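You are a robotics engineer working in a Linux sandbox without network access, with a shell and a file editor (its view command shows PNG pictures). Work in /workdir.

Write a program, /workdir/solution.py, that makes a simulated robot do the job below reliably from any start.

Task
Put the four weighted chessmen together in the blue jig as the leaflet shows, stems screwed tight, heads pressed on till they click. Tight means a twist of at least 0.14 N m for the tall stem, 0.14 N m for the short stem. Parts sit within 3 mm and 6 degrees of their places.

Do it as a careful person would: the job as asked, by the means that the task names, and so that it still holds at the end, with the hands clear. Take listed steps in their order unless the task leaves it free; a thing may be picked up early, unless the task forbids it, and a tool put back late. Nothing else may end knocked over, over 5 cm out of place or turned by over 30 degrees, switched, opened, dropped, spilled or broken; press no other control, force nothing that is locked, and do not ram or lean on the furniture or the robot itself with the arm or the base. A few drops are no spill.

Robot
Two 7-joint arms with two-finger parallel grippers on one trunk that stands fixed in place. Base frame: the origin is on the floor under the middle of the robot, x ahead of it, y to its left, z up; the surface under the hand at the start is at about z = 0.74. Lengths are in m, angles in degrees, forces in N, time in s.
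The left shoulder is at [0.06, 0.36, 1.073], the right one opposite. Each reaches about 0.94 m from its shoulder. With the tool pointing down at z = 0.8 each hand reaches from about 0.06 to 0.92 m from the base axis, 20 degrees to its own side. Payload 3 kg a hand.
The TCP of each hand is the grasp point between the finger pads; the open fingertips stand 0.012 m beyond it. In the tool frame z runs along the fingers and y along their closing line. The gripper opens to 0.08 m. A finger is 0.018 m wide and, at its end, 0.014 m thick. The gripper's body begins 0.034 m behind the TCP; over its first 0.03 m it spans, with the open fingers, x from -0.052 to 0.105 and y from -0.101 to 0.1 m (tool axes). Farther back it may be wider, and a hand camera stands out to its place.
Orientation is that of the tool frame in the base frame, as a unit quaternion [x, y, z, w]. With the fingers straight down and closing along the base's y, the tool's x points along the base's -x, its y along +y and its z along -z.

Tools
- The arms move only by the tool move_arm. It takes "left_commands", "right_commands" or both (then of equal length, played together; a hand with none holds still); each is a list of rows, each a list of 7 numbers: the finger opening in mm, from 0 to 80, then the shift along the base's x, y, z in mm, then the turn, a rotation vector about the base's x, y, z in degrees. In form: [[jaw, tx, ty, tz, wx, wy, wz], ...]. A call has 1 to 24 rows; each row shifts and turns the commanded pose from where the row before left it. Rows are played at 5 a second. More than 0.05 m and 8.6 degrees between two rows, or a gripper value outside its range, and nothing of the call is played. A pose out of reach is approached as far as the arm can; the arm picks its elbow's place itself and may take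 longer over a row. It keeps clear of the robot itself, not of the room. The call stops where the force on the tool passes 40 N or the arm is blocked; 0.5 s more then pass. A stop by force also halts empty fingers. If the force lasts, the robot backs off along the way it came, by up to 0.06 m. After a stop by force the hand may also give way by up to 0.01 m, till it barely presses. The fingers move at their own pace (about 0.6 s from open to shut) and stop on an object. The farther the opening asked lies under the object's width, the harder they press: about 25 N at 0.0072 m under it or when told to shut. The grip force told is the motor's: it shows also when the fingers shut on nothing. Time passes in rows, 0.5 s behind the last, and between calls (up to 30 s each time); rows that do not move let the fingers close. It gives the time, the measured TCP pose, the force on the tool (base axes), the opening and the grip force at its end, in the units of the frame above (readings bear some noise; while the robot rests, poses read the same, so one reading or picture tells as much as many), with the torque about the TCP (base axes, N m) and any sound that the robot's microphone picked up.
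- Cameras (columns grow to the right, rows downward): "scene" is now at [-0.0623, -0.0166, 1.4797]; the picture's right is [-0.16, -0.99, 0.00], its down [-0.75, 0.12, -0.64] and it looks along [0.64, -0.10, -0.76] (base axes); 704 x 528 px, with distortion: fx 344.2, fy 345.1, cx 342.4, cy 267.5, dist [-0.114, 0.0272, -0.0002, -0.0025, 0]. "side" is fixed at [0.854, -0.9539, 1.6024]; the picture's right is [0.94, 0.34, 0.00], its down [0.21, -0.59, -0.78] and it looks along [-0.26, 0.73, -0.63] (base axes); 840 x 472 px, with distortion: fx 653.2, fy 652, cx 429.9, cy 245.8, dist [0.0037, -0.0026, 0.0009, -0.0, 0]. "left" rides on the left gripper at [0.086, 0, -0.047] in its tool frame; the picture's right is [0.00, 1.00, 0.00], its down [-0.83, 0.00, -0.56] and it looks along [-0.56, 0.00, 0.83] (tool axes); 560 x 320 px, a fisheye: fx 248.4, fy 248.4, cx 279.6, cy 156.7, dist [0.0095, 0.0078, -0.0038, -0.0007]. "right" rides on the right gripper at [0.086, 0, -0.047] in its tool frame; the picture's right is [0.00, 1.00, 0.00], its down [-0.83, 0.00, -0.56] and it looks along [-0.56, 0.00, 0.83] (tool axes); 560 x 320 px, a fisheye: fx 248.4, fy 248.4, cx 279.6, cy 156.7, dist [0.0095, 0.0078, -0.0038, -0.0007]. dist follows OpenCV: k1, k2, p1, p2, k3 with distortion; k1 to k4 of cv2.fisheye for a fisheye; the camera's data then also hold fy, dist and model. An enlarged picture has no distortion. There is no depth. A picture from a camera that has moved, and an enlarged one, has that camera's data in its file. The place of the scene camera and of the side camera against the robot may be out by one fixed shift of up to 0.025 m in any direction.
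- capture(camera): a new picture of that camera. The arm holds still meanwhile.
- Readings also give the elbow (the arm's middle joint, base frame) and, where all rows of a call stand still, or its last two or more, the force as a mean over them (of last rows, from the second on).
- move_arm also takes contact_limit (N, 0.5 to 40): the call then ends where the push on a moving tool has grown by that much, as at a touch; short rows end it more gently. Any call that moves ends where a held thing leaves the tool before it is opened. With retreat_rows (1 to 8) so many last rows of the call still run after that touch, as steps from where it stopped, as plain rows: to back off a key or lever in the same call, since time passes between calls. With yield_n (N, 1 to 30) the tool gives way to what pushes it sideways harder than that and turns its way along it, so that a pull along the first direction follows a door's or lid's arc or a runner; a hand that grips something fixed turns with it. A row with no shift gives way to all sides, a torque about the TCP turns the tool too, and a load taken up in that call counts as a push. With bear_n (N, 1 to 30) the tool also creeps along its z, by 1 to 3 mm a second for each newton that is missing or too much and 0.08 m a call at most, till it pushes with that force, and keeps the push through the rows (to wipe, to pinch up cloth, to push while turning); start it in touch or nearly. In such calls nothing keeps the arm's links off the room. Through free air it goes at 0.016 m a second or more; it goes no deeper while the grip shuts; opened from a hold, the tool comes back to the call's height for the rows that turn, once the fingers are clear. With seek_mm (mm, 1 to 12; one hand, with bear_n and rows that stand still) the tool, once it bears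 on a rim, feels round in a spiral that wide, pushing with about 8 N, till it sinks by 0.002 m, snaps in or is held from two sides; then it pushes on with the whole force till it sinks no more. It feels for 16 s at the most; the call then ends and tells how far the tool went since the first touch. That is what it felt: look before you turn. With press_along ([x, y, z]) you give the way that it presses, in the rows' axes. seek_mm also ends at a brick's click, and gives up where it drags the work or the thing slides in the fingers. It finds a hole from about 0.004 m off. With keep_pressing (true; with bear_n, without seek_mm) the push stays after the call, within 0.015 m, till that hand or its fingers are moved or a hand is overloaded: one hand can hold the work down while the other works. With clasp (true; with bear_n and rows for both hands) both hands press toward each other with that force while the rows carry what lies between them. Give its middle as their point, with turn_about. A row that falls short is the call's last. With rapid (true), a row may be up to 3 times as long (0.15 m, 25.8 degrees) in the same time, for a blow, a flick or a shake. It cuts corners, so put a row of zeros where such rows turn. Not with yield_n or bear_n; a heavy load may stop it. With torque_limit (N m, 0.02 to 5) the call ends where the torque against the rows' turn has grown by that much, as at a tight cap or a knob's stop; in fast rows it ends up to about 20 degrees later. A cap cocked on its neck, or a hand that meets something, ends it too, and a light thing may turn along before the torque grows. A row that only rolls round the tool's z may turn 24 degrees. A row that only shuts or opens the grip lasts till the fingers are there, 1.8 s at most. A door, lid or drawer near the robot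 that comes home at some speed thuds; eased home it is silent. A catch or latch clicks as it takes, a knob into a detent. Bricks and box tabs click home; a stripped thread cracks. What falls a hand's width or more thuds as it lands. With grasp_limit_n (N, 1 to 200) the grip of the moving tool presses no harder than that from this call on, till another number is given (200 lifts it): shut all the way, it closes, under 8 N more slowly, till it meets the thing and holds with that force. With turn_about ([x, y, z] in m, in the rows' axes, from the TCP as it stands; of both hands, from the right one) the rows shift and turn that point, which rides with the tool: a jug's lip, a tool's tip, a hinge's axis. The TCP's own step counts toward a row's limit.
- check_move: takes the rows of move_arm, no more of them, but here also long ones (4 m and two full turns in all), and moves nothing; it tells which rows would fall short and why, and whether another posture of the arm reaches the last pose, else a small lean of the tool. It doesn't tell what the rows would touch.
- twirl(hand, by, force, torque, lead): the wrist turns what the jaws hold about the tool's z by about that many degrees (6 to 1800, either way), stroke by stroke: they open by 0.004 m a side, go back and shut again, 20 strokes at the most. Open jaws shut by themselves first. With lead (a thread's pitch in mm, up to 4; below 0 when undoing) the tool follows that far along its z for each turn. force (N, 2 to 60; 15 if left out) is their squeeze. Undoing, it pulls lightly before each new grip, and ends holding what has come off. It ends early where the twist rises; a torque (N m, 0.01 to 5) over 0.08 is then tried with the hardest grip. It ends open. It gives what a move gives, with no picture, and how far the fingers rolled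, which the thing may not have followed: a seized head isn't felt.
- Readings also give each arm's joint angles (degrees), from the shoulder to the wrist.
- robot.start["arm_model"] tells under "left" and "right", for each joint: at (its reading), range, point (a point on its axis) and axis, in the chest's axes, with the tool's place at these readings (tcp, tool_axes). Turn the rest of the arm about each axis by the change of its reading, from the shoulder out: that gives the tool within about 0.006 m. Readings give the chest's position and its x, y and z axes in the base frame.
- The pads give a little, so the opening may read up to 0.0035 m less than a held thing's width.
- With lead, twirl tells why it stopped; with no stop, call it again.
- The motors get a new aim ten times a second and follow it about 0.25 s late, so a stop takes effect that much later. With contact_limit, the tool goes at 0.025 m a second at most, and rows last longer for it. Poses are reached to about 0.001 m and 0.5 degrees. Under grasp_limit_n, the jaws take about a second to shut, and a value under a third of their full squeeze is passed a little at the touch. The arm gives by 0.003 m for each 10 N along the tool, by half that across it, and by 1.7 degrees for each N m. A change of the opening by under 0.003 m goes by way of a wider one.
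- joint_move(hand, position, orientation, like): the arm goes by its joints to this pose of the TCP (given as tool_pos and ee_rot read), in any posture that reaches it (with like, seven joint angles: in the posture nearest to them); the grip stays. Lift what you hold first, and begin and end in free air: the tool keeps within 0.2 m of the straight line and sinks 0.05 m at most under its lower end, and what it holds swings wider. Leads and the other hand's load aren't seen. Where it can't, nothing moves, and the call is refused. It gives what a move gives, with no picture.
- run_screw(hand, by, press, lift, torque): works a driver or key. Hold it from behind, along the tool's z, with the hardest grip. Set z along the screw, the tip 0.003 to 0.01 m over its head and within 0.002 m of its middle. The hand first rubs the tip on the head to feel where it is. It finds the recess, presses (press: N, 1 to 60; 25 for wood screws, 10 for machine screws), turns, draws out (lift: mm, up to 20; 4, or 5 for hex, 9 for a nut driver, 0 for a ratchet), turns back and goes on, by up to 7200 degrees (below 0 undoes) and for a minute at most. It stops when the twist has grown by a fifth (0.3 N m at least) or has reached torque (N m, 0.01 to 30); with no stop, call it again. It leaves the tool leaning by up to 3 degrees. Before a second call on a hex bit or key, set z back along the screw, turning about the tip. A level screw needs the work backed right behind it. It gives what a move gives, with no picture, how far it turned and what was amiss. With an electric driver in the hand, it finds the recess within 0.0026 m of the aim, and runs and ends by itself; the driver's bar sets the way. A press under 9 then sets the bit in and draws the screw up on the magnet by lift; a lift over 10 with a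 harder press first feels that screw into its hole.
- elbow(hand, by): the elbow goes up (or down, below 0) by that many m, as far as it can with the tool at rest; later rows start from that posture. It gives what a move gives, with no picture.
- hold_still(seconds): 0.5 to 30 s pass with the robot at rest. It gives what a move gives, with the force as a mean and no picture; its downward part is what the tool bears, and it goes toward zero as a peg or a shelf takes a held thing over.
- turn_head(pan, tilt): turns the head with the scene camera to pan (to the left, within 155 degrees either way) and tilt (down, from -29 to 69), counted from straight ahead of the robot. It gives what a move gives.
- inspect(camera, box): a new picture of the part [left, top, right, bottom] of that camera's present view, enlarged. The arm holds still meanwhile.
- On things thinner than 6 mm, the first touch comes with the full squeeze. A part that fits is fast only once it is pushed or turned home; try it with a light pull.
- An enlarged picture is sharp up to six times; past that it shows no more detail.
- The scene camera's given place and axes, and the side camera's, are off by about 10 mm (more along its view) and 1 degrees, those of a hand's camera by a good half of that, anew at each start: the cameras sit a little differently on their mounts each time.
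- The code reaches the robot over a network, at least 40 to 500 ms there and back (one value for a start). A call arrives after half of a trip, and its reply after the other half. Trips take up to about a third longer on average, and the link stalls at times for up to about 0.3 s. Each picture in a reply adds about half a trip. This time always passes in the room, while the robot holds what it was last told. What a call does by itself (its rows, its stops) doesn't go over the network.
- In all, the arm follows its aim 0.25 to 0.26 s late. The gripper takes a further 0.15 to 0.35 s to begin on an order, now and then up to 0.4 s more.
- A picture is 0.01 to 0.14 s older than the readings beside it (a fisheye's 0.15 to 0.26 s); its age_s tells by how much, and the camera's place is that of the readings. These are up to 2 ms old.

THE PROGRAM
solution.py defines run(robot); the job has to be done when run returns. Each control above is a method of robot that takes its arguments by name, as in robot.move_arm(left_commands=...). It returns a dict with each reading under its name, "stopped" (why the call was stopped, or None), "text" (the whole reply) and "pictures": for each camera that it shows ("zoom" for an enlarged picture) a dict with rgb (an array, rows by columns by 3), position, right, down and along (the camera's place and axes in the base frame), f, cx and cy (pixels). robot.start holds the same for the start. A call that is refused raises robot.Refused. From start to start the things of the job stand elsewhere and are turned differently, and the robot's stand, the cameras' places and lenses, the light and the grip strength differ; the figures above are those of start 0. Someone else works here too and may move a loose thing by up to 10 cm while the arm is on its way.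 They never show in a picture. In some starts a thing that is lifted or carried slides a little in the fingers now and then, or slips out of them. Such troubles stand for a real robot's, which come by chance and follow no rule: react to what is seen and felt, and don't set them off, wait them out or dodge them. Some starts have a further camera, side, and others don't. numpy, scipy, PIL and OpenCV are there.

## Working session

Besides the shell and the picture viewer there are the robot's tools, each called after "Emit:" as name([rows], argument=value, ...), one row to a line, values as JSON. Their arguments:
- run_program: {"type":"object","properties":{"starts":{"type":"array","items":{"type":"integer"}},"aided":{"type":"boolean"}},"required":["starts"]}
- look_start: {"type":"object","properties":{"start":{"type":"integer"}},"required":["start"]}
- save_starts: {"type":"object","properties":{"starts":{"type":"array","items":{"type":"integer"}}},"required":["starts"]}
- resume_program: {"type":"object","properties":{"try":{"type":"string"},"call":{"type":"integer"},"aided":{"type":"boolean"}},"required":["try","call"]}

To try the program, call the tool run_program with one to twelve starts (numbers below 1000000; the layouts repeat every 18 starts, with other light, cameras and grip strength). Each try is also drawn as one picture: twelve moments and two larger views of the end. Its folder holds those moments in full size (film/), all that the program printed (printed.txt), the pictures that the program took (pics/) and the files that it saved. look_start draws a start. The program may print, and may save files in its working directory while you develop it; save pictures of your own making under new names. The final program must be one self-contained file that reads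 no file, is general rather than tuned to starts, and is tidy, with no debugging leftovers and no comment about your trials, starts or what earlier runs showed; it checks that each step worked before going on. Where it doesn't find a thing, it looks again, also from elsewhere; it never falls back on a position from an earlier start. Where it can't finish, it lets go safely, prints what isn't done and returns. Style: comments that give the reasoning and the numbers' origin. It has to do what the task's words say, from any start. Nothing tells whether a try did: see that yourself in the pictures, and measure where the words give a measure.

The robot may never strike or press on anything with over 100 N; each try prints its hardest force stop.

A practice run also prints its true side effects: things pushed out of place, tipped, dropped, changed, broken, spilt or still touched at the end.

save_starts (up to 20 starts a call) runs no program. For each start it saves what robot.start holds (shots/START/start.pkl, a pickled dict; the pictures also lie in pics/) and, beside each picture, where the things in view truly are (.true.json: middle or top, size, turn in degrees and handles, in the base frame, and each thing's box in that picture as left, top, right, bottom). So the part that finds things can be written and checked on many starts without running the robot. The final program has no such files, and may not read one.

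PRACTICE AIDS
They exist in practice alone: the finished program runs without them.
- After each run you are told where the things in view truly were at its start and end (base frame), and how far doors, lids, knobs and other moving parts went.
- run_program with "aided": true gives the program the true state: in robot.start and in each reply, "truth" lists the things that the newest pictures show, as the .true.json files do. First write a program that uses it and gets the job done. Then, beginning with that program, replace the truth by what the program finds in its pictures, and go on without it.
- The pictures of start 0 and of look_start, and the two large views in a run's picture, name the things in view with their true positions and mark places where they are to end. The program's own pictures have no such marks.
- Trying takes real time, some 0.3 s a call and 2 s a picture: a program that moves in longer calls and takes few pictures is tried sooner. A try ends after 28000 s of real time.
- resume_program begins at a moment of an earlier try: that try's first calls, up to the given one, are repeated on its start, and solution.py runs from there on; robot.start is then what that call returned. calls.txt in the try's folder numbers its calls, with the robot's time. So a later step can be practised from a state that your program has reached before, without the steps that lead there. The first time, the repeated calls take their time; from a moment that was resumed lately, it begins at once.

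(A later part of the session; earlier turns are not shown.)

Emit:
run_program(starts=[3008,4000,4001,4002,4003,4004,4005,4006,4007,4008,4009,4010])

```text
start 3008: the program ran to its end; ended at 1524 s after 1080 calls; force stops 0; side effects: none; picture: runs/038_start3008/film.png
truly, at the start (base frame, m): large foot middle [0.577, 0.146, 0.757], turned -83.0 degrees; large steel weight middle [0.723, 0.243, 0.745], turned 125.0 degrees; large foot middle [0.517, -0.017, 0.757], turned 131.0 degrees; large steel weight middle [0.835, 0.044, 0.745], turned -73.0 degrees; small foot middle [0.581, 0.247, 0.757], turned -32.0 degrees; small steel weight middle [0.649, 0.162, 0.745], turned 143.0 degrees; small foot middle [0.796, 0.142, 0.757], turned 169.0 degrees; small steel weight middle [0.83, -0.254, 0.745], turned -72.0 degrees; tall stem middle [0.63, -0.38, 0.78], turned 35.0 degrees; king head middle [0.812, -0.048, 0.763], turned 179.0 degrees; tall stem middle [0.793, -0.385, 0.78], turned 68.0 degrees; queen head middle [0.718, -0.246, 0.756], turned -69.0 degrees; short stem middle [0.507, -0.122, 0.77], turned 12.0 degrees; bishop head middle [0.522, -0.179, 0.756], turned -65.0 degrees; short stem middle [0.494, -0.234, 0.77], turned 175.0 degrees; rook head middle [0.661, 0.114, 0.754], turned 113.0 degrees
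truly, at the end (base frame, m): large foot middle [0.644, 0.014, 0.765], turned -92.0 degrees; large steel weight middle [0.644, 0.015, 0.767], turned 121.0 degrees; large foot middle [0.644, -0.062, 0.765], turned 149.0 degrees; large steel weight middle [0.645, -0.062, 0.767], turned -74.0 degrees; small foot middle [0.644, -0.138, 0.765], turned -32.0 degrees; small steel weight middle [0.644, -0.138, 0.767], turned 143.0 degrees; small foot middle [0.644, -0.214, 0.765], turned 149.0 degrees; small steel weight middle [0.645, -0.214, 0.767], turned -72.0 degrees; tall stem middle [0.644, 0.014, 0.802], turned -20.0 degrees; king head middle [0.645, 0.014, 0.857], turned -88.0 degrees; tall stem middle [0.644, -0.062, 0.802], turned 13.0 degrees; queen head middle [0.644, -0.062, 0.85], turned -90.0 degrees; short stem middle [0.644, -0.138, 0.792], turned -44.0 degrees; bishop head middle [0.644, -0.138, 0.83], turned -89.0 degrees; short stem middle [0.644, -0.214, 0.792], turned 121.0 degrees; rook head middle [0.644, -0.214, 0.828], turned 89.0 degrees
All four chessmen stand finished in the jig. The stems took a twist of (N m): rook 0.27, bishop 0.22, queen 0.24, king 0.23.

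start 4000: the program ran to its end; ended at 1950 s after 1200 calls; force stops 0; side effects: none; picture: runs/038_start4000/film.png
truly, at the start (base frame, m): large foot middle [0.839, 0.216, 0.757], turned 165.0 degrees; large steel weight middle [0.5, -0.002, 0.745], turned 37.0 degrees; large foot middle [0.616, 0.198, 0.757], turned 39.0 degrees; large steel weight middle [0.514, 0.283, 0.745], turned 33.0 degrees; small foot middle [0.536, 0.119, 0.757], turned -99.0 degrees; small steel weight middle [0.453, 0.224, 0.745], turned -135.0 degrees; small foot middle [0.473, -0.136, 0.757], turned -39.0 degrees; small steel weight middle [0.754, 0.244, 0.745], turned -75.0 degrees; tall stem middle [0.474, -0.253, 0.78], turned 173.0 degrees; king head middle [0.556, -0.308, 0.763], turned 157.0 degrees; tall stem middle [0.838, -0.353, 0.78], turned -96.0 degrees; queen head middle [0.794, 0.043, 0.756], turned -65.0 degrees; short stem middle [0.417, -0.201, 0.77], turned 101.0 degrees; bishop head middle [0.44, -0.071, 0.756], turned 167.0 degrees; short stem middle [0.615, -0.421, 0.77], turned 21.0 degrees; rook head middle [0.721, 0.169, 0.754], turned 121.0 degrees
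truly, at the end (base frame, m): large foot middle [0.594, 0.014, 0.765], turned 149.0 degrees; large steel weight middle [0.594, -0.062, 0.767], turned 37.0 degrees; large foot middle [0.594, -0.062, 0.765], turned 29.0 degrees; large steel weight middle [0.594, 0.014, 0.767], turned 32.0 degrees; small foot middle [0.594, -0.138, 0.765], turned -88.0 degrees; small steel weight middle [0.595, -0.213, 0.767], turned -134.0 degrees; small foot middle [0.595, -0.214, 0.765], turned -90.0 degrees; small steel weight middle [0.594, -0.138, 0.767], turned -73.0 degrees; tall stem middle [0.594, 0.014, 0.802], turned 117.0 degrees; king head middle [0.594, 0.014, 0.857], turned 91.0 degrees; tall stem middle [0.594, -0.062, 0.802], turned -151.0 degrees; queen head middle [0.594, -0.062, 0.85], turned -45.0 degrees; short stem middle [0.594, -0.138, 0.792], turned 50.0 degrees; bishop head middle [0.594, -0.138, 0.83], turned -90.0 degrees; short stem middle [0.595, -0.214, 0.792], turned -32.0 degrees; rook head middle [0.595, -0.214, 0.828], turned 90.0 degrees
Trying again: the left hand was stopped: stopped in row 8 (left hand): the held thing left the tool; the commanded pose is now the measured one.
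Trying again: the white small foot has slipped out of the fingers.
Trying again: the black rook head does not go into its place.
All four chessmen stand finished in the jig. The stems took a twist of (N m): rook 0.27, bishop 0.26, queen 0.22, king 0.26.

start 4001: the program ran to its end; ended at 1401 s after 885 calls; force stops 0; side effects: none; picture: runs/038_start4001/film.png
truly, at the start (base frame, m): large foot middle [0.752, 0.318, 0.757], turned 5.0 degrees; large steel weight middle [0.765, -0.112, 0.745], turned -110.0 degrees; large foot middle [0.498, 0.177, 0.757], turned -171.0 degrees; large steel weight middle [0.448, 0.101, 0.745], turned -9.0 degrees; small foot middle [0.683, 0.246, 0.757], turned 169.0 degrees; small steel weight middle [0.687, 0.315, 0.745], turned 14.0 degrees; small foot middle [0.684, 0.062, 0.757], turned 172.0 degrees; small steel weight middle [0.733, 0.141, 0.745], turned -120.0 degrees; tall stem middle [0.536, -0.332, 0.78], turned -14.0 degrees; king head middle [0.453, -0.181, 0.763], turned 83.0 degrees; tall stem middle [0.7, -0.311, 0.78], turned -114.0 degrees; queen head middle [0.427, -0.081, 0.756], turned -70.0 degrees; short stem middle [0.448, 0.001, 0.77], turned 106.0 degrees; bishop head middle [0.569, -0.387, 0.756], turned 177.0 degrees; short stem middle [0.718, -0.385, 0.77], turned -62.0 degrees; rook head middle [0.508, 0.021, 0.754], turned 137.0 degrees
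truly, at the end (base frame, m): large foot middle [0.594, 0.014, 0.765], turned -31.0 degrees; large steel weight middle [0.594, -0.062, 0.767], turned -110.0 degrees; large foot middle [0.594, -0.062, 0.765], turned -151.0 degrees; large steel weight middle [0.594, 0.014, 0.767], turned -8.0 degrees; small foot middle [0.594, -0.138, 0.765], turned 152.0 degrees; small steel weight middle [0.594, -0.138, 0.767], turned 16.0 degrees; small foot middle [0.594, -0.214, 0.765], turned 150.0 degrees; small steel weight middle [0.595, -0.214, 0.767], turned -117.0 degrees; tall stem middle [0.594, 0.014, 0.802], turned -69.0 degrees; king head middle [0.594, 0.014, 0.857], turned 92.0 degrees; tall stem middle [0.594, -0.062, 0.802], turned -170.0 degrees; queen head middle [0.594, -0.062, 0.85], turned -89.0 degrees; short stem middle [0.594, -0.138, 0.792], turned 55.0 degrees; bishop head middle [0.594, -0.138, 0.83], turned -89.0 degrees; short stem middle [0.594, -0.214, 0.792], turned -115.0 degrees; rook head middle [0.594, -0.214, 0.828], turned -179.0 degrees
All four chessmen stand finished in the jig. The stems took a twist of (N m): rook 0.27, bishop 0.28, queen 0.27, king 0.27.

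start 4002: the program ran to its end; ended at 1561 s after 1026 calls; force stops 1, the hardest at 40 N; side effects: none; picture: runs/038_start4002/film.png
truly, at the start (base frame, m): large foot middle [0.481, 0.405, 0.757], turned 141.0 degrees; large steel weight middle [0.738, 0.201, 0.745], turned -113.0 degrees; large foot middle [0.598, 0.323, 0.757], turned -133.0 degrees; large steel weight middle [0.468, 0.203, 0.745], turned 154.0 degrees; small foot middle [0.692, 0.379, 0.757], turned -111.0 degrees; small steel weight middle [0.765, 0.456, 0.745], turned -51.0 degrees; small foot middle [0.832, 0.456, 0.757], turned 10.0 degrees; small steel weight middle [0.521, 0.154, 0.745], turned -57.0 degrees; tall stem middle [0.496, 0.007, 0.78], turned -2.0 degrees; king head middle [0.5, -0.227, 0.763], turned -138.0 degrees; tall stem middle [0.712, -0.204, 0.78], turned 177.0 degrees; queen head middle [0.581, 0.172, 0.756], turned 162.0 degrees; short stem middle [0.507, -0.283, 0.77], turned -87.0 degrees; bishop head middle [0.707, 0.103, 0.756], turned -89.0 degrees; short stem middle [0.709, -0.103, 0.77], turned 167.0 degrees; rook head middle [0.56, -0.148, 0.754], turned 82.0 degrees
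truly, at the end (base frame, m): large foot middle [0.644, 0.164, 0.765], turned 150.0 degrees; large steel weight middle [0.644, 0.088, 0.767], turned -114.0 degrees; large foot middle [0.644, 0.088, 0.765], turned -151.0 degrees; large steel weight middle [0.645, 0.165, 0.767], turned 154.0 degrees; small foot middle [0.644, 0.012, 0.765], turned -92.0 degrees; small steel weight middle [0.644, 0.012, 0.767], turned -54.0 degrees; small foot middle [0.644, -0.064, 0.765], turned 29.0 degrees; small steel weight middle [0.644, -0.063, 0.767], turned -58.0 degrees; tall stem middle [0.644, 0.164, 0.802], turned -56.0 degrees; king head middle [0.644, 0.164, 0.857], turned -91.0 degrees; tall stem middle [0.644, 0.088, 0.802], turned 122.0 degrees; queen head middle [0.644, 0.088, 0.85], turned 179.0 degrees; short stem middle [0.644, 0.012, 0.792], turned -145.0 degrees; bishop head middle [0.644, 0.012, 0.83], turned -90.0 degrees; short stem middle [0.644, -0.064, 0.792], turned 116.0 degrees; rook head middle [0.644, -0.064, 0.828], turned 90.0 degrees
Trying again: the left hand was stopped: stopped in row 2 (left hand): the force on the tool changed by as much as was asked; the commanded pose now lies on the row's line, as far along as the tool got.
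All four chessmen stand finished in the jig. The stems took a twist of (N m): rook 0.29, bishop 0.28, queen 0.29, king 0.30.

start 4003: the program ran to its end; ended at 4213 s after 2319 calls; force stops 0; side effects: none; picture: runs/038_start4003/film.png
truly, at the start (base frame, m): large foot middle [0.568, 0.464, 0.757], turned 47.0 degrees; large steel weight middle [0.527, 0.31, 0.745], turned 143.0 degrees; large foot middle [0.693, 0.21, 0.757], turned 44.0 degrees; large steel weight middle [0.583, 0.289, 0.745], turned -58.0 degrees; small foot middle [0.432, 0.026, 0.757], turned -171.0 degrees; small steel weight middle [0.662, 0.384, 0.745], turned -68.0 degrees; small foot middle [0.752, 0.323, 0.757], turned 158.0 degrees; small steel weight middle [0.459, 0.242, 0.745], turned -10.0 degrees; tall stem middle [0.635, -0.35, 0.78], turned 27.0 degrees; king head middle [0.756, -0.157, 0.763], turned 110.0 degrees; tall stem middle [0.465, -0.226, 0.78], turned -102.0 degrees; queen head middle [0.715, 0.14, 0.756], turned 81.0 degrees; short stem middle [0.479, -0.095, 0.77], turned -26.0 degrees; bishop head middle [0.529, 0.051, 0.756], turned -33.0 degrees; short stem middle [0.832, -0.288, 0.77], turned 128.0 degrees; rook head middle [0.786, 0.142, 0.754], turned 44.0 degrees
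truly, at the end (base frame, m): large foot middle [0.435, 0.148, 0.757], turned 81.0 degrees; large steel weight middle [0.435, 0.148, 0.759], turned -167.0 degrees; large foot middle [0.594, 0.038, 0.765], turned 29.0 degrees; large steel weight middle [0.594, 0.038, 0.767], turned -59.0 degrees; small foot middle [0.594, -0.038, 0.765], turned -151.0 degrees; small steel weight middle [0.594, -0.038, 0.767], turned -70.0 degrees; small foot middle [0.594, -0.114, 0.765], turned 149.0 degrees; small steel weight middle [0.594, -0.114, 0.767], turned -12.0 degrees; tall stem middle [0.435, 0.148, 0.8], turned 28.0 degrees; king head middle [0.756, -0.157, 0.763], turned 110.0 degrees; tall stem middle [0.594, 0.038, 0.802], turned -156.0 degrees; queen head middle [0.77, 0.203, 0.756], turned 81.0 degrees; short stem middle [0.594, -0.038, 0.792], turned -81.0 degrees; bishop head middle [0.529, 0.051, 0.756], turned -33.0 degrees; short stem middle [0.594, -0.114, 0.792], turned 73.0 degrees; rook head middle [0.786, 0.142, 0.754], turned 44.0 degrees
Trying again: the black queen head is no longer where it was.
Trying again: the white tall stem does not go into its place.
Trying again: no white tall stem is to be seen.
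Trying again: no white tall stem is to be seen.
Trying again: no white tall stem is to be seen.
Trying again: no white tall stem is to be seen.
Trying again: no white tall stem is to be seen.
Trying again: no white tall stem is to be seen.
Giving up: it found no way there; nothing moved.
Not done: the black rook head is not in its place; the white bishop head is not in its place; the black queen head is not in its place; the white tall stem is not in its place; the white king head is not in its place.

start 4004: the program ran to its end; ended at 1847 s after 1030 calls; force stops 0; side effects: none; picture: runs/038_start4004/film.png
truly, at the start (base frame, m): large foot middle [0.692, 0.09, 0.757], turned -35.0 degrees; large steel weight middle [0.614, 0.209, 0.745], turned 172.0 degrees; large foot middle [0.473, -0.092, 0.757], turned -157.0 degrees; large steel weight middle [0.603, -0.338, 0.745], turned -160.0 degrees; small foot middle [0.775, 0.127, 0.757], turned 128.0 degrees; small steel weight middle [0.435, 0.116, 0.745], turned -156.0 degrees; small foot middle [0.484, -0.013, 0.757], turned -91.0 degrees; small steel weight middle [0.495, 0.243, 0.745], turned -153.0 degrees; tall stem middle [0.721, -0.395, 0.78], turned -22.0 degrees; king head middle [0.749, -0.221, 0.763], turned -5.0 degrees; tall stem middle [0.414, -0.386, 0.78], turned 100.0 degrees; queen head middle [0.814, -0.077, 0.756], turned -44.0 degrees; short stem middle [0.533, -0.519, 0.77], turned 180.0 degrees; bishop head middle [0.725, -0.111, 0.764], turned -75.0 degrees; short stem middle [0.789, -0.277, 0.77], turned -158.0 degrees; rook head middle [0.509, -0.157, 0.754], turned -107.0 degrees
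truly, at the end (base frame, m): large foot middle [0.594, 0.014, 0.765], turned -32.0 degrees; large steel weight middle [0.594, -0.062, 0.767], turned 167.0 degrees; large foot middle [0.594, -0.062, 0.765], turned -151.0 degrees; large steel weight middle [0.594, 0.014, 0.767], turned -162.0 degrees; small foot middle [0.594, -0.138, 0.765], turned 88.0 degrees; small steel weight middle [0.595, -0.214, 0.767], turned -154.0 degrees; small foot middle [0.594, -0.214, 0.765], turned -91.0 degrees; small steel weight middle [0.593, -0.138, 0.767], turned -154.0 degrees; tall stem middle [0.594, 0.014, 0.802], turned -78.0 degrees; king head middle [0.594, 0.014, 0.857], turned -89.0 degrees; tall stem middle [0.594, -0.062, 0.802], turned 60.0 degrees; queen head middle [0.594, -0.062, 0.85], turned -46.0 degrees; short stem middle [0.594, -0.138, 0.792], turned 124.0 degrees; bishop head middle [0.594, -0.138, 0.83], turned -90.0 degrees; short stem middle [0.594, -0.214, 0.792], turned 148.0 degrees; rook head middle [0.594, -0.214, 0.828], turned -91.0 degrees
Trying again: the fingers did not find the steel large weight.
All four chessmen stand finished in the jig. The stems took a twist of (N m): rook 0.26, bishop 0.24, queen 0.25, king 0.25.

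start 4005: the program ran to its end; ended at 1762 s after 1168 calls; force stops 0; side effects: none; picture: runs/038_start4005/film.png
truly, at the start (base frame, m): large foot middle [0.811, 0.27, 0.757], turned 135.0 degrees; large steel weight middle [0.583, 0.223, 0.745], turned 142.0 degrees; large foot middle [0.401, 0.008, 0.757], turned 41.0 degrees; large steel weight middle [0.578, 0.165, 0.745], turned 160.0 degrees; small foot middle [0.67, 0.39, 0.757], turned 106.0 degrees; small steel weight middle [0.388, 0.198, 0.745], turned 21.0 degrees; small foot middle [0.462, 0.26, 0.757], turned 19.0 degrees; small steel weight middle [0.693, 0.171, 0.745], turned -169.0 degrees; tall stem middle [0.691, -0.228, 0.78], turned 86.0 degrees; king head middle [0.748, 0.149, 0.763], turned -48.0 degrees; tall stem middle [0.643, -0.29, 0.78], turned 64.0 degrees; queen head middle [0.431, -0.181, 0.756], turned 78.0 degrees; short stem middle [0.765, -0.122, 0.77], turned 71.0 degrees; bishop head middle [0.515, -0.072, 0.756], turned -6.0 degrees; short stem middle [0.658, -0.349, 0.77], turned -170.0 degrees; rook head middle [0.66, 0.001, 0.754], turned 175.0 degrees
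truly, at the end (base frame, m): large foot middle [0.594, 0.064, 0.765], turned 150.0 degrees; large steel weight middle [0.595, 0.064, 0.767], turned 143.0 degrees; large foot middle [0.594, -0.012, 0.765], turned 29.0 degrees; large steel weight middle [0.594, -0.012, 0.767], turned 159.0 degrees; small foot middle [0.594, -0.088, 0.765], turned 152.0 degrees; small steel weight middle [0.594, -0.088, 0.767], turned 19.0 degrees; small foot middle [0.594, -0.164, 0.765], turned 30.0 degrees; small steel weight middle [0.595, -0.164, 0.767], turned -169.0 degrees; tall stem middle [0.594, 0.064, 0.802], turned 32.0 degrees; king head middle [0.594, 0.064, 0.857], turned -90.0 degrees; tall stem middle [0.594, -0.012, 0.802], turned 9.0 degrees; queen head middle [0.594, -0.012, 0.85], turned 89.0 degrees; short stem middle [0.594, -0.088, 0.792], turned 110.0 degrees; bishop head middle [0.594, -0.088, 0.83], turned -88.0 degrees; short stem middle [0.594, -0.164, 0.792], turned 137.0 degrees; rook head middle [0.594, -0.164, 0.828], turned 179.0 degrees
Trying again: the left hand was stopped: stopped in row 20 (left hand): the held thing left the tool; the commanded pose is now the measured one.
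Trying again: the right hand was stopped: stopped in row 10 (right hand): the held thing left the tool; the commanded pose is now the measured one.
Trying again: the fingers did not find the steel large weight.
All four chessmen stand finished in the jig. The stems took a twist of (N m): rook 0.31, bishop 0.25, queen 0.23, king 0.23.

start 4006: the program ran to its end; ended at 1826 s after 928 calls; force stops 0; side effects: none; picture: runs/038_start4006/film.png
truly, at the start (base frame, m): large foot middle [0.674, 0.4, 0.757], turned -173.0 degrees; large steel weight middle [0.345, 0.344, 0.745], turned 153.0 degrees; large foot middle [0.76, 0.524, 0.757], turned -153.0 degrees; large steel weight middle [0.786, 0.066, 0.745], turned 16.0 degrees; small foot middle [0.464, 0.156, 0.757], turned -41.0 degrees; small steel weight middle [0.561, 0.372, 0.745], turned -124.0 degrees; small foot middle [0.803, 0.339, 0.757], turned 110.0 degrees; small steel weight middle [0.672, 0.203, 0.745], turned -22.0 degrees; tall stem middle [0.686, -0.168, 0.78], turned 121.0 degrees; king head middle [0.601, -0.056, 0.771], turned 8.0 degrees; tall stem middle [0.454, -0.243, 0.78], turned 55.0 degrees; queen head middle [0.691, 0.258, 0.756], turned -92.0 degrees; short stem middle [0.757, -0.264, 0.77], turned 164.0 degrees; bishop head middle [0.736, 0.304, 0.756], turned -109.0 degrees; short stem middle [0.522, -0.144, 0.77], turned -110.0 degrees; rook head middle [0.706, 0.216, 0.754], turned -69.0 degrees
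truly, at the end (base frame, m): large foot middle [0.594, 0.164, 0.765], turned -151.0 degrees; large steel weight middle [0.594, 0.164, 0.767], turned 152.0 degrees; large foot middle [0.594, 0.088, 0.765], turned 149.0 degrees; large steel weight middle [0.594, 0.088, 0.767], turned 2.0 degrees; small foot middle [0.594, 0.012, 0.765], turned -28.0 degrees; small steel weight middle [0.594, 0.013, 0.767], turned -122.0 degrees; small foot middle [0.594, -0.064, 0.765], turned 90.0 degrees; small steel weight middle [0.595, -0.064, 0.767], turned -20.0 degrees; tall stem middle [0.594, 0.164, 0.802], turned 66.0 degrees; king head middle [0.594, 0.164, 0.857], turned 90.0 degrees; tall stem middle [0.594, 0.088, 0.802], turned -1.0 degrees; queen head middle [0.594, 0.088, 0.85], turned -90.0 degrees; short stem middle [0.594, 0.012, 0.792], turned 128.0 degrees; bishop head middle [0.594, 0.012, 0.83], turned -90.0 degrees; short stem middle [0.594, -0.064, 0.792], turned -178.0 degrees; rook head middle [0.594, -0.064, 0.828], turned -90.0 degrees
Trying again: the fingers did not find the steel large weight.
All four chessmen stand finished in the jig. The stems took a twist of (N m): rook 0.25, bishop 0.22, queen 0.31, king 0.23.

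start 4007: the program ran to its end; ended at 1578 s after 961 calls; force stops 0; side effects: none; picture: runs/038_start4007/film.png
truly, at the start (base frame, m): large foot middle [0.8, 0.486, 0.757], turned 5.0 degrees; large steel weight middle [0.698, 0.267, 0.745], turned -180.0 degrees; large foot middle [0.682, 0.395, 0.757], turned -82.0 degrees; large steel weight middle [0.571, 0.342, 0.745], turned 149.0 degrees; small foot middle [0.5, 0.368, 0.757], turned 41.0 degrees; small steel weight middle [0.743, 0.333, 0.745], turned -136.0 degrees; small foot middle [0.495, 0.081, 0.757], turned -77.0 degrees; small steel weight middle [0.682, 0.206, 0.745], turned 160.0 degrees; tall stem middle [0.783, -0.286, 0.78], turned -68.0 degrees; king head middle [0.762, 0.148, 0.763], turned -75.0 degrees; tall stem middle [0.64, -0.376, 0.78], turned 114.0 degrees; queen head middle [0.489, -0.256, 0.756], turned -167.0 degrees; short stem middle [0.5, 0.013, 0.77], turned 15.0 degrees; bishop head middle [0.494, -0.157, 0.756], turned 104.0 degrees; short stem middle [0.636, -0.163, 0.77], turned -169.0 degrees; rook head middle [0.472, 0.169, 0.754], turned 97.0 degrees
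truly, at the end (base frame, m): large foot middle [0.594, 0.164, 0.765], turned -91.0 degrees; large steel weight middle [0.594, 0.088, 0.767], turned 180.0 degrees; large foot middle [0.594, 0.088, 0.765], turned -91.0 degrees; large steel weight middle [0.594, 0.164, 0.767], turned 149.0 degrees; small foot middle [0.594, 0.012, 0.765], turned 32.0 degrees; small steel weight middle [0.594, 0.012, 0.767], turned -131.0 degrees; small foot middle [0.594, -0.064, 0.765], turned -91.0 degrees; small steel weight middle [0.594, -0.064, 0.767], turned 161.0 degrees; tall stem middle [0.594, 0.164, 0.802], turned -121.0 degrees; king head middle [0.594, 0.164, 0.857], turned -92.0 degrees; tall stem middle [0.594, 0.088, 0.802], turned 59.0 degrees; queen head middle [0.594, 0.088, 0.85], turned -134.0 degrees; short stem middle [0.594, 0.012, 0.792], turned -45.0 degrees; bishop head middle [0.594, 0.012, 0.83], turned -87.0 degrees; short stem middle [0.594, -0.064, 0.792], turned 137.0 degrees; rook head middle [0.594, -0.064, 0.828], turned 91.0 degrees
Trying again: the white small foot is not where it was seen.
All four chessmen stand finished in the jig. The stems took a twist of (N m): rook 0.20, bishop 0.27, queen 0.26, king 0.24.

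start 4008: the program ran to its end; ended at 4852 s after 1843 calls; force stops 0; side effects: none; picture: runs/038_start4008/film.png
truly, at the start (base frame, m): large foot middle [0.757, 0.441, 0.757], turned -46.0 degrees; large steel weight middle [0.674, 0.415, 0.745], turned 63.0 degrees; large foot middle [0.671, 0.289, 0.757], turned 87.0 degrees; large steel weight middle [0.58, 0.151, 0.745], turned 72.0 degrees; small foot middle [0.557, 0.284, 0.757], turned 119.0 degrees; small steel weight middle [0.735, 0.351, 0.745], turned -98.0 degrees; small foot middle [0.792, 0.289, 0.757], turned 110.0 degrees; small steel weight middle [0.868, 0.289, 0.745], turned -79.0 degrees; tall stem middle [0.586, -0.184, 0.78], turned -55.0 degrees; king head middle [0.767, -0.041, 0.763], turned -31.0 degrees; tall stem middle [0.928, -0.229, 0.78], turned 94.0 degrees; queen head middle [0.766, -0.207, 0.756], turned -139.0 degrees; short stem middle [0.782, -0.125, 0.77], turned -129.0 degrees; bishop head middle [0.531, 0.204, 0.756], turned 14.0 degrees; short stem middle [0.798, -0.422, 0.77], turned 89.0 degrees; rook head middle [0.859, 0.108, 0.762], turned 126.0 degrees
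truly, at the end (base frame, m): large foot middle [0.757, 0.441, 0.757], turned -46.0 degrees; large steel weight middle [0.674, 0.415, 0.745], turned 63.0 degrees; large foot middle [0.671, 0.289, 0.757], turned 87.0 degrees; large steel weight middle [0.58, 0.151, 0.745], turned 72.0 degrees; small foot middle [0.557, 0.284, 0.757], turned 119.0 degrees; small steel weight middle [0.735, 0.351, 0.745], turned -98.0 degrees; small foot middle [0.792, 0.289, 0.757], turned 110.0 degrees; small steel weight middle [0.868, 0.289, 0.745], turned -79.0 degrees; tall stem middle [0.586, -0.184, 0.78], turned -55.0 degrees; king head middle [0.767, -0.041, 0.763], turned -31.0 degrees; tall stem middle [0.928, -0.229, 0.78], turned 94.0 degrees; queen head middle [0.766, -0.207, 0.756], turned -139.0 degrees; short stem middle [0.782, -0.125, 0.77], turned -129.0 degrees; bishop head middle [0.531, 0.204, 0.756], turned 14.0 degrees; short stem middle [0.798, -0.422, 0.77], turned 89.0 degrees; rook head middle [0.859, 0.108, 0.762], turned 126.0 degrees
Trying again: it found no way there; nothing moved.
Trying again: no black small foot is to be seen.
Trying again: the black queen head is no longer where it was.
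Trying again: the black queen head is no longer where it was.
Trying again: the black queen head is no longer where it was.
Trying again: the black queen head is no longer where it was.
Trying again: the black queen head is no longer where it was.
Trying again: the steel large weight is no longer where it was.
Giving up: the steel small weight is no longer where it was.
Not done: the black small foot is not in its place; the steel small weight is not in its place; the black short stem is not in its place; the black rook head is not in its place; the white small foot is not in its place; the steel small weight is not in its place; the white short stem is not in its place; the white bishop head is not in its place; the black large foot is not in its place; the steel large weight is not in its place; the black tall stem is not in its place; the black queen head is not in its place; the white large foot is not in its place; the steel large weight is not in its place; the white tall stem is not in its place; the white king head is not in its place.

start 4009: the program ran to its end; ended at 1354 s after 923 calls; force stops 0; side effects: none; picture: runs/038_start4009/film.png
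truly, at the start (base frame, m): large foot middle [0.509, 0.327, 0.757], turned 83.0 degrees; large steel weight middle [0.696, 0.126, 0.745], turned 154.0 degrees; large foot middle [0.737, 0.384, 0.757], turned -121.0 degrees; large steel weight middle [0.412, 0.265, 0.745], turned 153.0 degrees; small foot middle [0.761, 0.19, 0.757], turned -171.0 degrees; small steel weight middle [0.467, 0.164, 0.745], turned 128.0 degrees; small foot middle [0.623, 0.208, 0.757], turned 69.0 degrees; small steel weight middle [0.693, 0.305, 0.745], turned -137.0 degrees; tall stem middle [0.472, -0.144, 0.78], turned 177.0 degrees; king head middle [0.505, -0.005, 0.763], turned -175.0 degrees; tall stem middle [0.444, -0.286, 0.78], turned -2.0 degrees; queen head middle [0.477, -0.065, 0.756], turned -56.0 degrees; short stem middle [0.728, -0.276, 0.77], turned -167.0 degrees; bishop head middle [0.401, 0.154, 0.756], turned -163.0 degrees; short stem middle [0.566, -0.321, 0.77], turned 3.0 degrees; rook head middle [0.518, -0.209, 0.754], turned -167.0 degrees
truly, at the end (base frame, m): large foot middle [0.594, 0.064, 0.765], turned 89.0 degrees; large steel weight middle [0.594, -0.012, 0.767], turned 152.0 degrees; large foot middle [0.594, -0.012, 0.765], turned -151.0 degrees; large steel weight middle [0.594, 0.065, 0.767], turned 152.0 degrees; small foot middle [0.594, -0.088, 0.765], turned -148.0 degrees; small steel weight middle [0.594, -0.164, 0.767], turned 120.0 degrees; small foot middle [0.594, -0.164, 0.765], turned 29.0 degrees; small steel weight middle [0.594, -0.088, 0.767], turned -135.0 degrees; tall stem middle [0.594, 0.064, 0.802], turned 122.0 degrees; king head middle [0.594, 0.064, 0.857], turned -91.0 degrees; tall stem middle [0.594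, -0.012, 0.802], turned -57.0 degrees; queen head middle [0.594, -0.012, 0.85], turned -46.0 degrees; short stem middle [0.594, -0.088, 0.792], turned -174.0 degrees; bishop head middle [0.594, -0.088, 0.83], turned -90.0 degrees; short stem middle [0.594, -0.164, 0.792], turned -53.0 degrees; rook head middle [0.594, -0.164, 0.828], turned 180.0 degrees
Trying again: the left hand was stopped: stopped in row 10 (left hand): the held thing left the tool; the commanded pose is now the measured one.
All four chessmen stand finished in the jig. The stems took a twist of (N m): rook 0.25, bishop 0.23, queen 0.30, king 0.39.

start 4010: the program ran to its end; ended at 1580 s after 910 calls; force stops 0; side effects: none; picture: runs/038_start4010/film.png
truly, at the start (base frame, m): large foot middle [0.423, 0.296, 0.757], turned -168.0 degrees; large steel weight middle [0.769, 0.085, 0.745], turned 26.0 degrees; large foot middle [0.427, 0.171, 0.757], turned -14.0 degrees; large steel weight middle [0.689, 0.121, 0.745], turned 53.0 degrees; small foot middle [0.759, 0.278, 0.757], turned 168.0 degrees; small steel weight middle [0.661, 0.279, 0.745], turned -5.0 degrees; small foot middle [0.582, 0.223, 0.757], turned 123.0 degrees; small steel weight middle [0.533, -0.115, 0.745], turned 49.0 degrees; tall stem middle [0.365, -0.431, 0.78], turned -48.0 degrees; king head middle [0.506, 0.115, 0.763], turned 163.0 degrees; tall stem middle [0.553, -0.273, 0.78], turned 26.0 degrees; queen head middle [0.668, -0.312, 0.756], turned -113.0 degrees; short stem middle [0.439, -0.116, 0.77], turned 128.0 degrees; bishop head middle [0.719, 0.169, 0.756], turned -84.0 degrees; short stem middle [0.477, -0.195, 0.77], turned -175.0 degrees; rook head middle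 [0.745, -0.241, 0.754], turned -135.0 degrees
truly, at the end (base frame, m): large foot middle [0.594, 0.064, 0.765], turned -152.0 degrees; large steel weight middle [0.594, 0.064, 0.767], turned 24.0 degrees; large foot middle [0.594, -0.012, 0.765], turned -31.0 degrees; large steel weight middle [0.594, -0.012, 0.767], turned 54.0 degrees; small foot middle [0.594, -0.088, 0.765], turned 148.0 degrees; small steel weight middle [0.594, -0.088, 0.767], turned -6.0 degrees; small foot middle [0.594, -0.164, 0.765], turned 149.0 degrees; small steel weight middle [0.594, -0.164, 0.767], turned -12.0 degrees; tall stem middle [0.594, 0.064, 0.802], turned -104.0 degrees; king head middle [0.594, 0.064, 0.857], turned 91.0 degrees; tall stem middle [0.594, -0.012, 0.802], turned -29.0 degrees; queen head middle [0.594, -0.012, 0.85], turned -90.0 degrees; short stem middle [0.594, -0.088, 0.792], turned 72.0 degrees; bishop head middle [0.594, -0.088, 0.83], turned -90.0 degrees; short stem middle [0.594, -0.164, 0.792], turned 130.0 degrees; rook head middle [0.594, -0.164, 0.828], turned 179.0 degrees
All four chessmen stand finished in the jig. The stems took a twist of (N m): rook 0.31, bishop 0.25, queen 0.27, king 0.29.
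```

```bash
cd /workdir; nproc; for s in 4003 4008 4002 4000; do mkdir -p data/038; cp -r runs/038_start$s data/038/$s; done; head -150 data/038/4008/calls.txt | awk '{printf "%s:%s:%s ", $1,$2,$4}'; echo; ls data/038/4008/pics | grep png | sort -n | head -70 | tr '\n' ' '; echo; grep -n twirl data/038/4003/calls.txt; awk '{printf "%s:%s:%s ", $1,$2,$4}' <(sed -n '690,790p' data/038/4003/calls.txt); ls data/038/4003/pics | grep zoom.png | sort -n | awk -F_ '$1>650 && $1<1150' | tr '\n' ' '
```

```text
2
1:1.3:move_arm 2:2.1:move_arm 3:3.8:joint_move 4:4.6:move_arm 5:5.4:move_arm 6:7.4:joint_move 7:8.6:turn_head 8:9.7:hold_still 9:9.8:capture 10:10.0:inspect 11:10.3:inspect 12:10.5:inspect 13:10.6:inspect 14:10.8:inspect 15:11.0:inspect 16:11.2:inspect 17:11.3:inspect 18:15.0:move_arm 19:16.1:hold_still 20:16.2:capture 21:17.9:move_arm 22:19.0:hold_still 23:19.1:capture 24:20.8:move_arm 25:21.9:hold_still 26:22.0:capture 27:24.8:move_arm 28:25.9:hold_still 29:26.0:capture 30:28.6:move_arm 31:29.7:hold_still 32:29.9:capture 33:35.5:move_arm 34:36.3:move_arm 35:37.4:hold_still 36:37.5:capture 37:40.2:move_arm 38:41.3:hold_still 39:41.4:capture 40:44.1:move_arm 41:45.2:hold_still 42:45.3:capture 43:48.0:move_arm 44:49.1:hold_still 45:49.2:capture 46:51.9:move_arm 47:53.0:hold_still 48:53.1:capture 49:55.8:move_arm 50:56.9:hold_still 51:57.0:capture 52:59.7:move_arm 53:60.8:hold_still 54:60.9:capture 55:64.5:move_arm 56:65.7:hold_still 57:65.8:capture 58:66.6:move_arm 59:67.8:move_arm 60:70.0:joint_move 61:73.6:move_arm 62:74.7:hold_still 63:74.8:capture 64:76.5:move_arm 65:77.6:hold_still 66:77.7:capture 67:79.4:move_arm 68:80.5:hold_still 69:80.6:capture 70:83.3:move_arm 71:84.4:hold_still 72:84.5:capture 73:87.3:move_arm 74:88.5:hold_still 75:88.6:capture 76:94.0:move_arm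 77:94.8:move_arm 78:96.0:hold_still 79:96.1:capture 80:98.7:move_arm 81:99.8:hold_still 82:100.0:capture 83:102.6:move_arm 84:103.7:hold_still 85:103.8:capture 86:106.5:move_arm 87:107.6:hold_still 88:107.8:capture 89:110.5:move_arm 90:111.6:hold_still 91:111.7:capture 92:114.4:move_arm 93:115.5:hold_still 94:115.6:capture 95:118.3:move_arm 96:119.4:hold_still 97:119.5:capture 98:123.2:move_arm 99:124.3:hold_still 100:124.4:capture 101:140.2:move_arm 102:141.3:hold_still 103:141.4:capture 104:141.6:inspect 105:144.9:move_arm 106:146.0:hold_still 107:146.1:capture 108:146.3:inspect 109:151.9:move_arm 110:152.9:move_arm 111:154.0:hold_still 112:154.1:capture 113:154.3:inspect 114:185.1:move_arm 115:186.3:move_arm 116:190.0:joint_move 117:194.6:move_arm 118:195.7:hold_still 119:195.8:capture 120:196.0:inspect 121:200.1:move_arm 122:201.2:hold_still 123:201.3:capture 124:201.5:inspect 125:207.1:move_arm 126:208.1:move_arm 127:209.2:hold_still 128:209.3:capture 129:209.4:inspect 130:242.7:move_arm 131:243.8:hold_still 132:243.9:capture 133:244.1:inspect 134:247.6:move_arm 135:248.7:hold_still 136:248.8:capture 137:248.9:inspect 138:254.5:move_arm 139:255.6:move_arm 140:256.6:hold_still 141:256.8:capture 142:256.9:inspect 143:290.1:move_arm 144:291.2:hold_still 145:291.3:capture 146:291.5:inspect 147:294.8:move_arm 148:295.9:hold_still 149:296.1:capture 150:296.2:inspect 
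000_left.png 000_right.png 000_scene.png 000_side.png 010_scene.png 011_zoom.png 012_zoom.png 013_zoom.png 014_zoom.png 015_zoom.png 016_zoom.png 017_zoom.png 018_zoom.png 022_left.png 025_left.png 029_left.png 033_left.png 036_left.png 041_left.png 045_left.png 048_left.png 052_left.png 055_left.png 059_left.png 063_left.png 067_left.png 074_right.png 077_right.png 081_right.png 084_right.png 088_right.png 093_right.png 097_right.png 100_right.png 104_right.png 107_right.png 111_right.png 114_right.png 118_right.png 122_right.png 123_zoom.png 126_right.png 127_zoom.png 132_right.png 133_zoom.png 141_left.png 142_zoom.png 145_left.png 146_zoom.png 151_left.png 152_zoom.png 156_left.png 157_zoom.png 160_left.png 161_zoom.png 166_left.png 167_zoom.png 171_left.png 172_zoom.png 175_left.png 176_zoom.png 180_left.png 181_zoom.png 188_right.png 189_zoom.png 192_right.png 193_zoom.png 198_right.png 199_zoom.png 206_left.png 
513:513 800.1 s twirl
523:523 842.2 s twirl
584:584 970.0 s twirl
593:593 1010.4 s twirl
660:660 1148.1 s twirl
673:673 1193.5 s twirl
690:1219.5:move_arm 691:1220.9:hold_still 692:1221.3:capture 693:1221.8:inspect 694:1222.4:capture 695:1226.3:move_arm 696:1227.6:hold_still 697:1228.0:capture 698:1228.4:inspect 699:1230.2:move_arm 700:1231.3:move_arm 701:1232.4:move_arm 702:1233.5:move_arm 703:1234.6:move_arm 704:1235.6:move_arm 705:1236.7:move_arm 706:1237.7:move_arm 707:1238.7:move_arm 708:1242.2:move_arm 709:1243.4:move_arm 710:1244.5:move_arm 711:1245.5:move_arm 712:1246.6:move_arm 713:1247.6:move_arm 714:1248.7:move_arm 715:1249.8:move_arm 716:1251.2:move_arm 717:1252.9:move_arm 718:1258.5:move_arm 719:1259.8:move_arm 720:1261.1:hold_still 721:1261.4:capture 722:1261.9:inspect 723:1263.1:move_arm 724:1265.6:move_arm 725:1266.6:move_arm 726:1267.6:move_arm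 727:1268.7:move_arm 728:1269.7:move_arm 729:1270.8:move_arm 730:1271.8:move_arm 731:1272.9:move_arm 732:1273.9:move_arm 733:1276.0:move_arm 734:1293.5:move_arm 735:1294.8:hold_still 736:1295.2:capture 737:1295.7:inspect 738:1297.5:move_arm 739:1298.6:move_arm 740:1299.9:hold_still 741:1300.3:capture 742:1300.8:inspect 743:1302.1:move_arm 744:1303.1:move_arm 745:1304.1:move_arm 746:1305.2:move_arm 747:1306.2:move_arm 748:1307.2:move_arm 749:1308.3:move_arm 750:1309.9:move_arm 751:1310.9:move_arm 752:1312.6:move_arm 753:1330.0:move_arm 754:1331.4:hold_still 755:1331.7:capture 756:1332.2:inspect 757:1333.7:hold_still 758:1335.3:move_arm 759:1338.0:move_arm 760:1339.0:move_arm 761:1340.5:move_arm 762:1342.8:move_arm 763:1343.8:move_arm 764:1345.0:move_arm 765:1348.4:joint_move 766:1352.7:move_arm 767:1354.0:hold_still 768:1354.4:capture 769:1354.9:inspect 770:1360.7:move_arm 771:1362.1:hold_still 772:1362.5:capture 773:1363.0:inspect 774:1366.5:move_arm 775:1367.8:hold_still 776:1368.1:capture 777:1368.6:inspect 778:1369.8:move_arm 779:1371.3:move_arm 780:1373.8:joint_move 781:1375.2:turn_head 782:1376.5:hold_still 783:1376.8:capture 784:1377.3:inspect 785:1377.8:inspect 786:1378.3:inspect 787:1378.8:inspect 788:1379.3:inspect 789:1379.8:inspect 790:1380.3:inspect 663_zoom.png 668_zoom.png 685_zoom.png 745_zoom.png 750_zoom.png 774_zoom.png 790_zoom.png 795_zoom.png 809_zoom.png 822_zoom.png 827_zoom.png 831_zoom.png 838_zoom.png 839_zoom.png 840_zoom.png 841_zoom.png 842_zoom.png 843_zoom.png 844_zoom.png 845_zoom.png 886_zoom.png 890_zoom.png 895_zoom.png 899_zoom.png 903_zoom.png 908_zoom.png 912_zoom.png 916_zoom.png 921_zoom.png 929_zoom.png 933_zoom.png 938_zoom.png 945_zoom.png 949_zoom.png 954_zoom.png 961_zoom.png 965_zoom.png 971_zoom.png 975_zoom.png 979_zoom.png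 984_zoom.png 991_zoom.png 998_zoom.png 1002_zoom.png 1008_zoom.png 1012_zoom.png 1017_zoom.png 1022_zoom.png 1029_zoom.png 1034_zoom.png 1039_zoom.png 1043_zoom.png 1048_zoom.png 1058_zoom.png 1059_zoom.png 1060_zoom.png 1061_zoom.png 1062_zoom.png 1063_zoom.png 1064_zoom.png 1065_zoom.png 1105_zoom.png 1109_zoom.png 1114_zoom.png 1119_zoom.png 1123_zoom.png 1128_zoom.png 1135_zoom.png 1139_zoom.png 1144_zoom.png 
```

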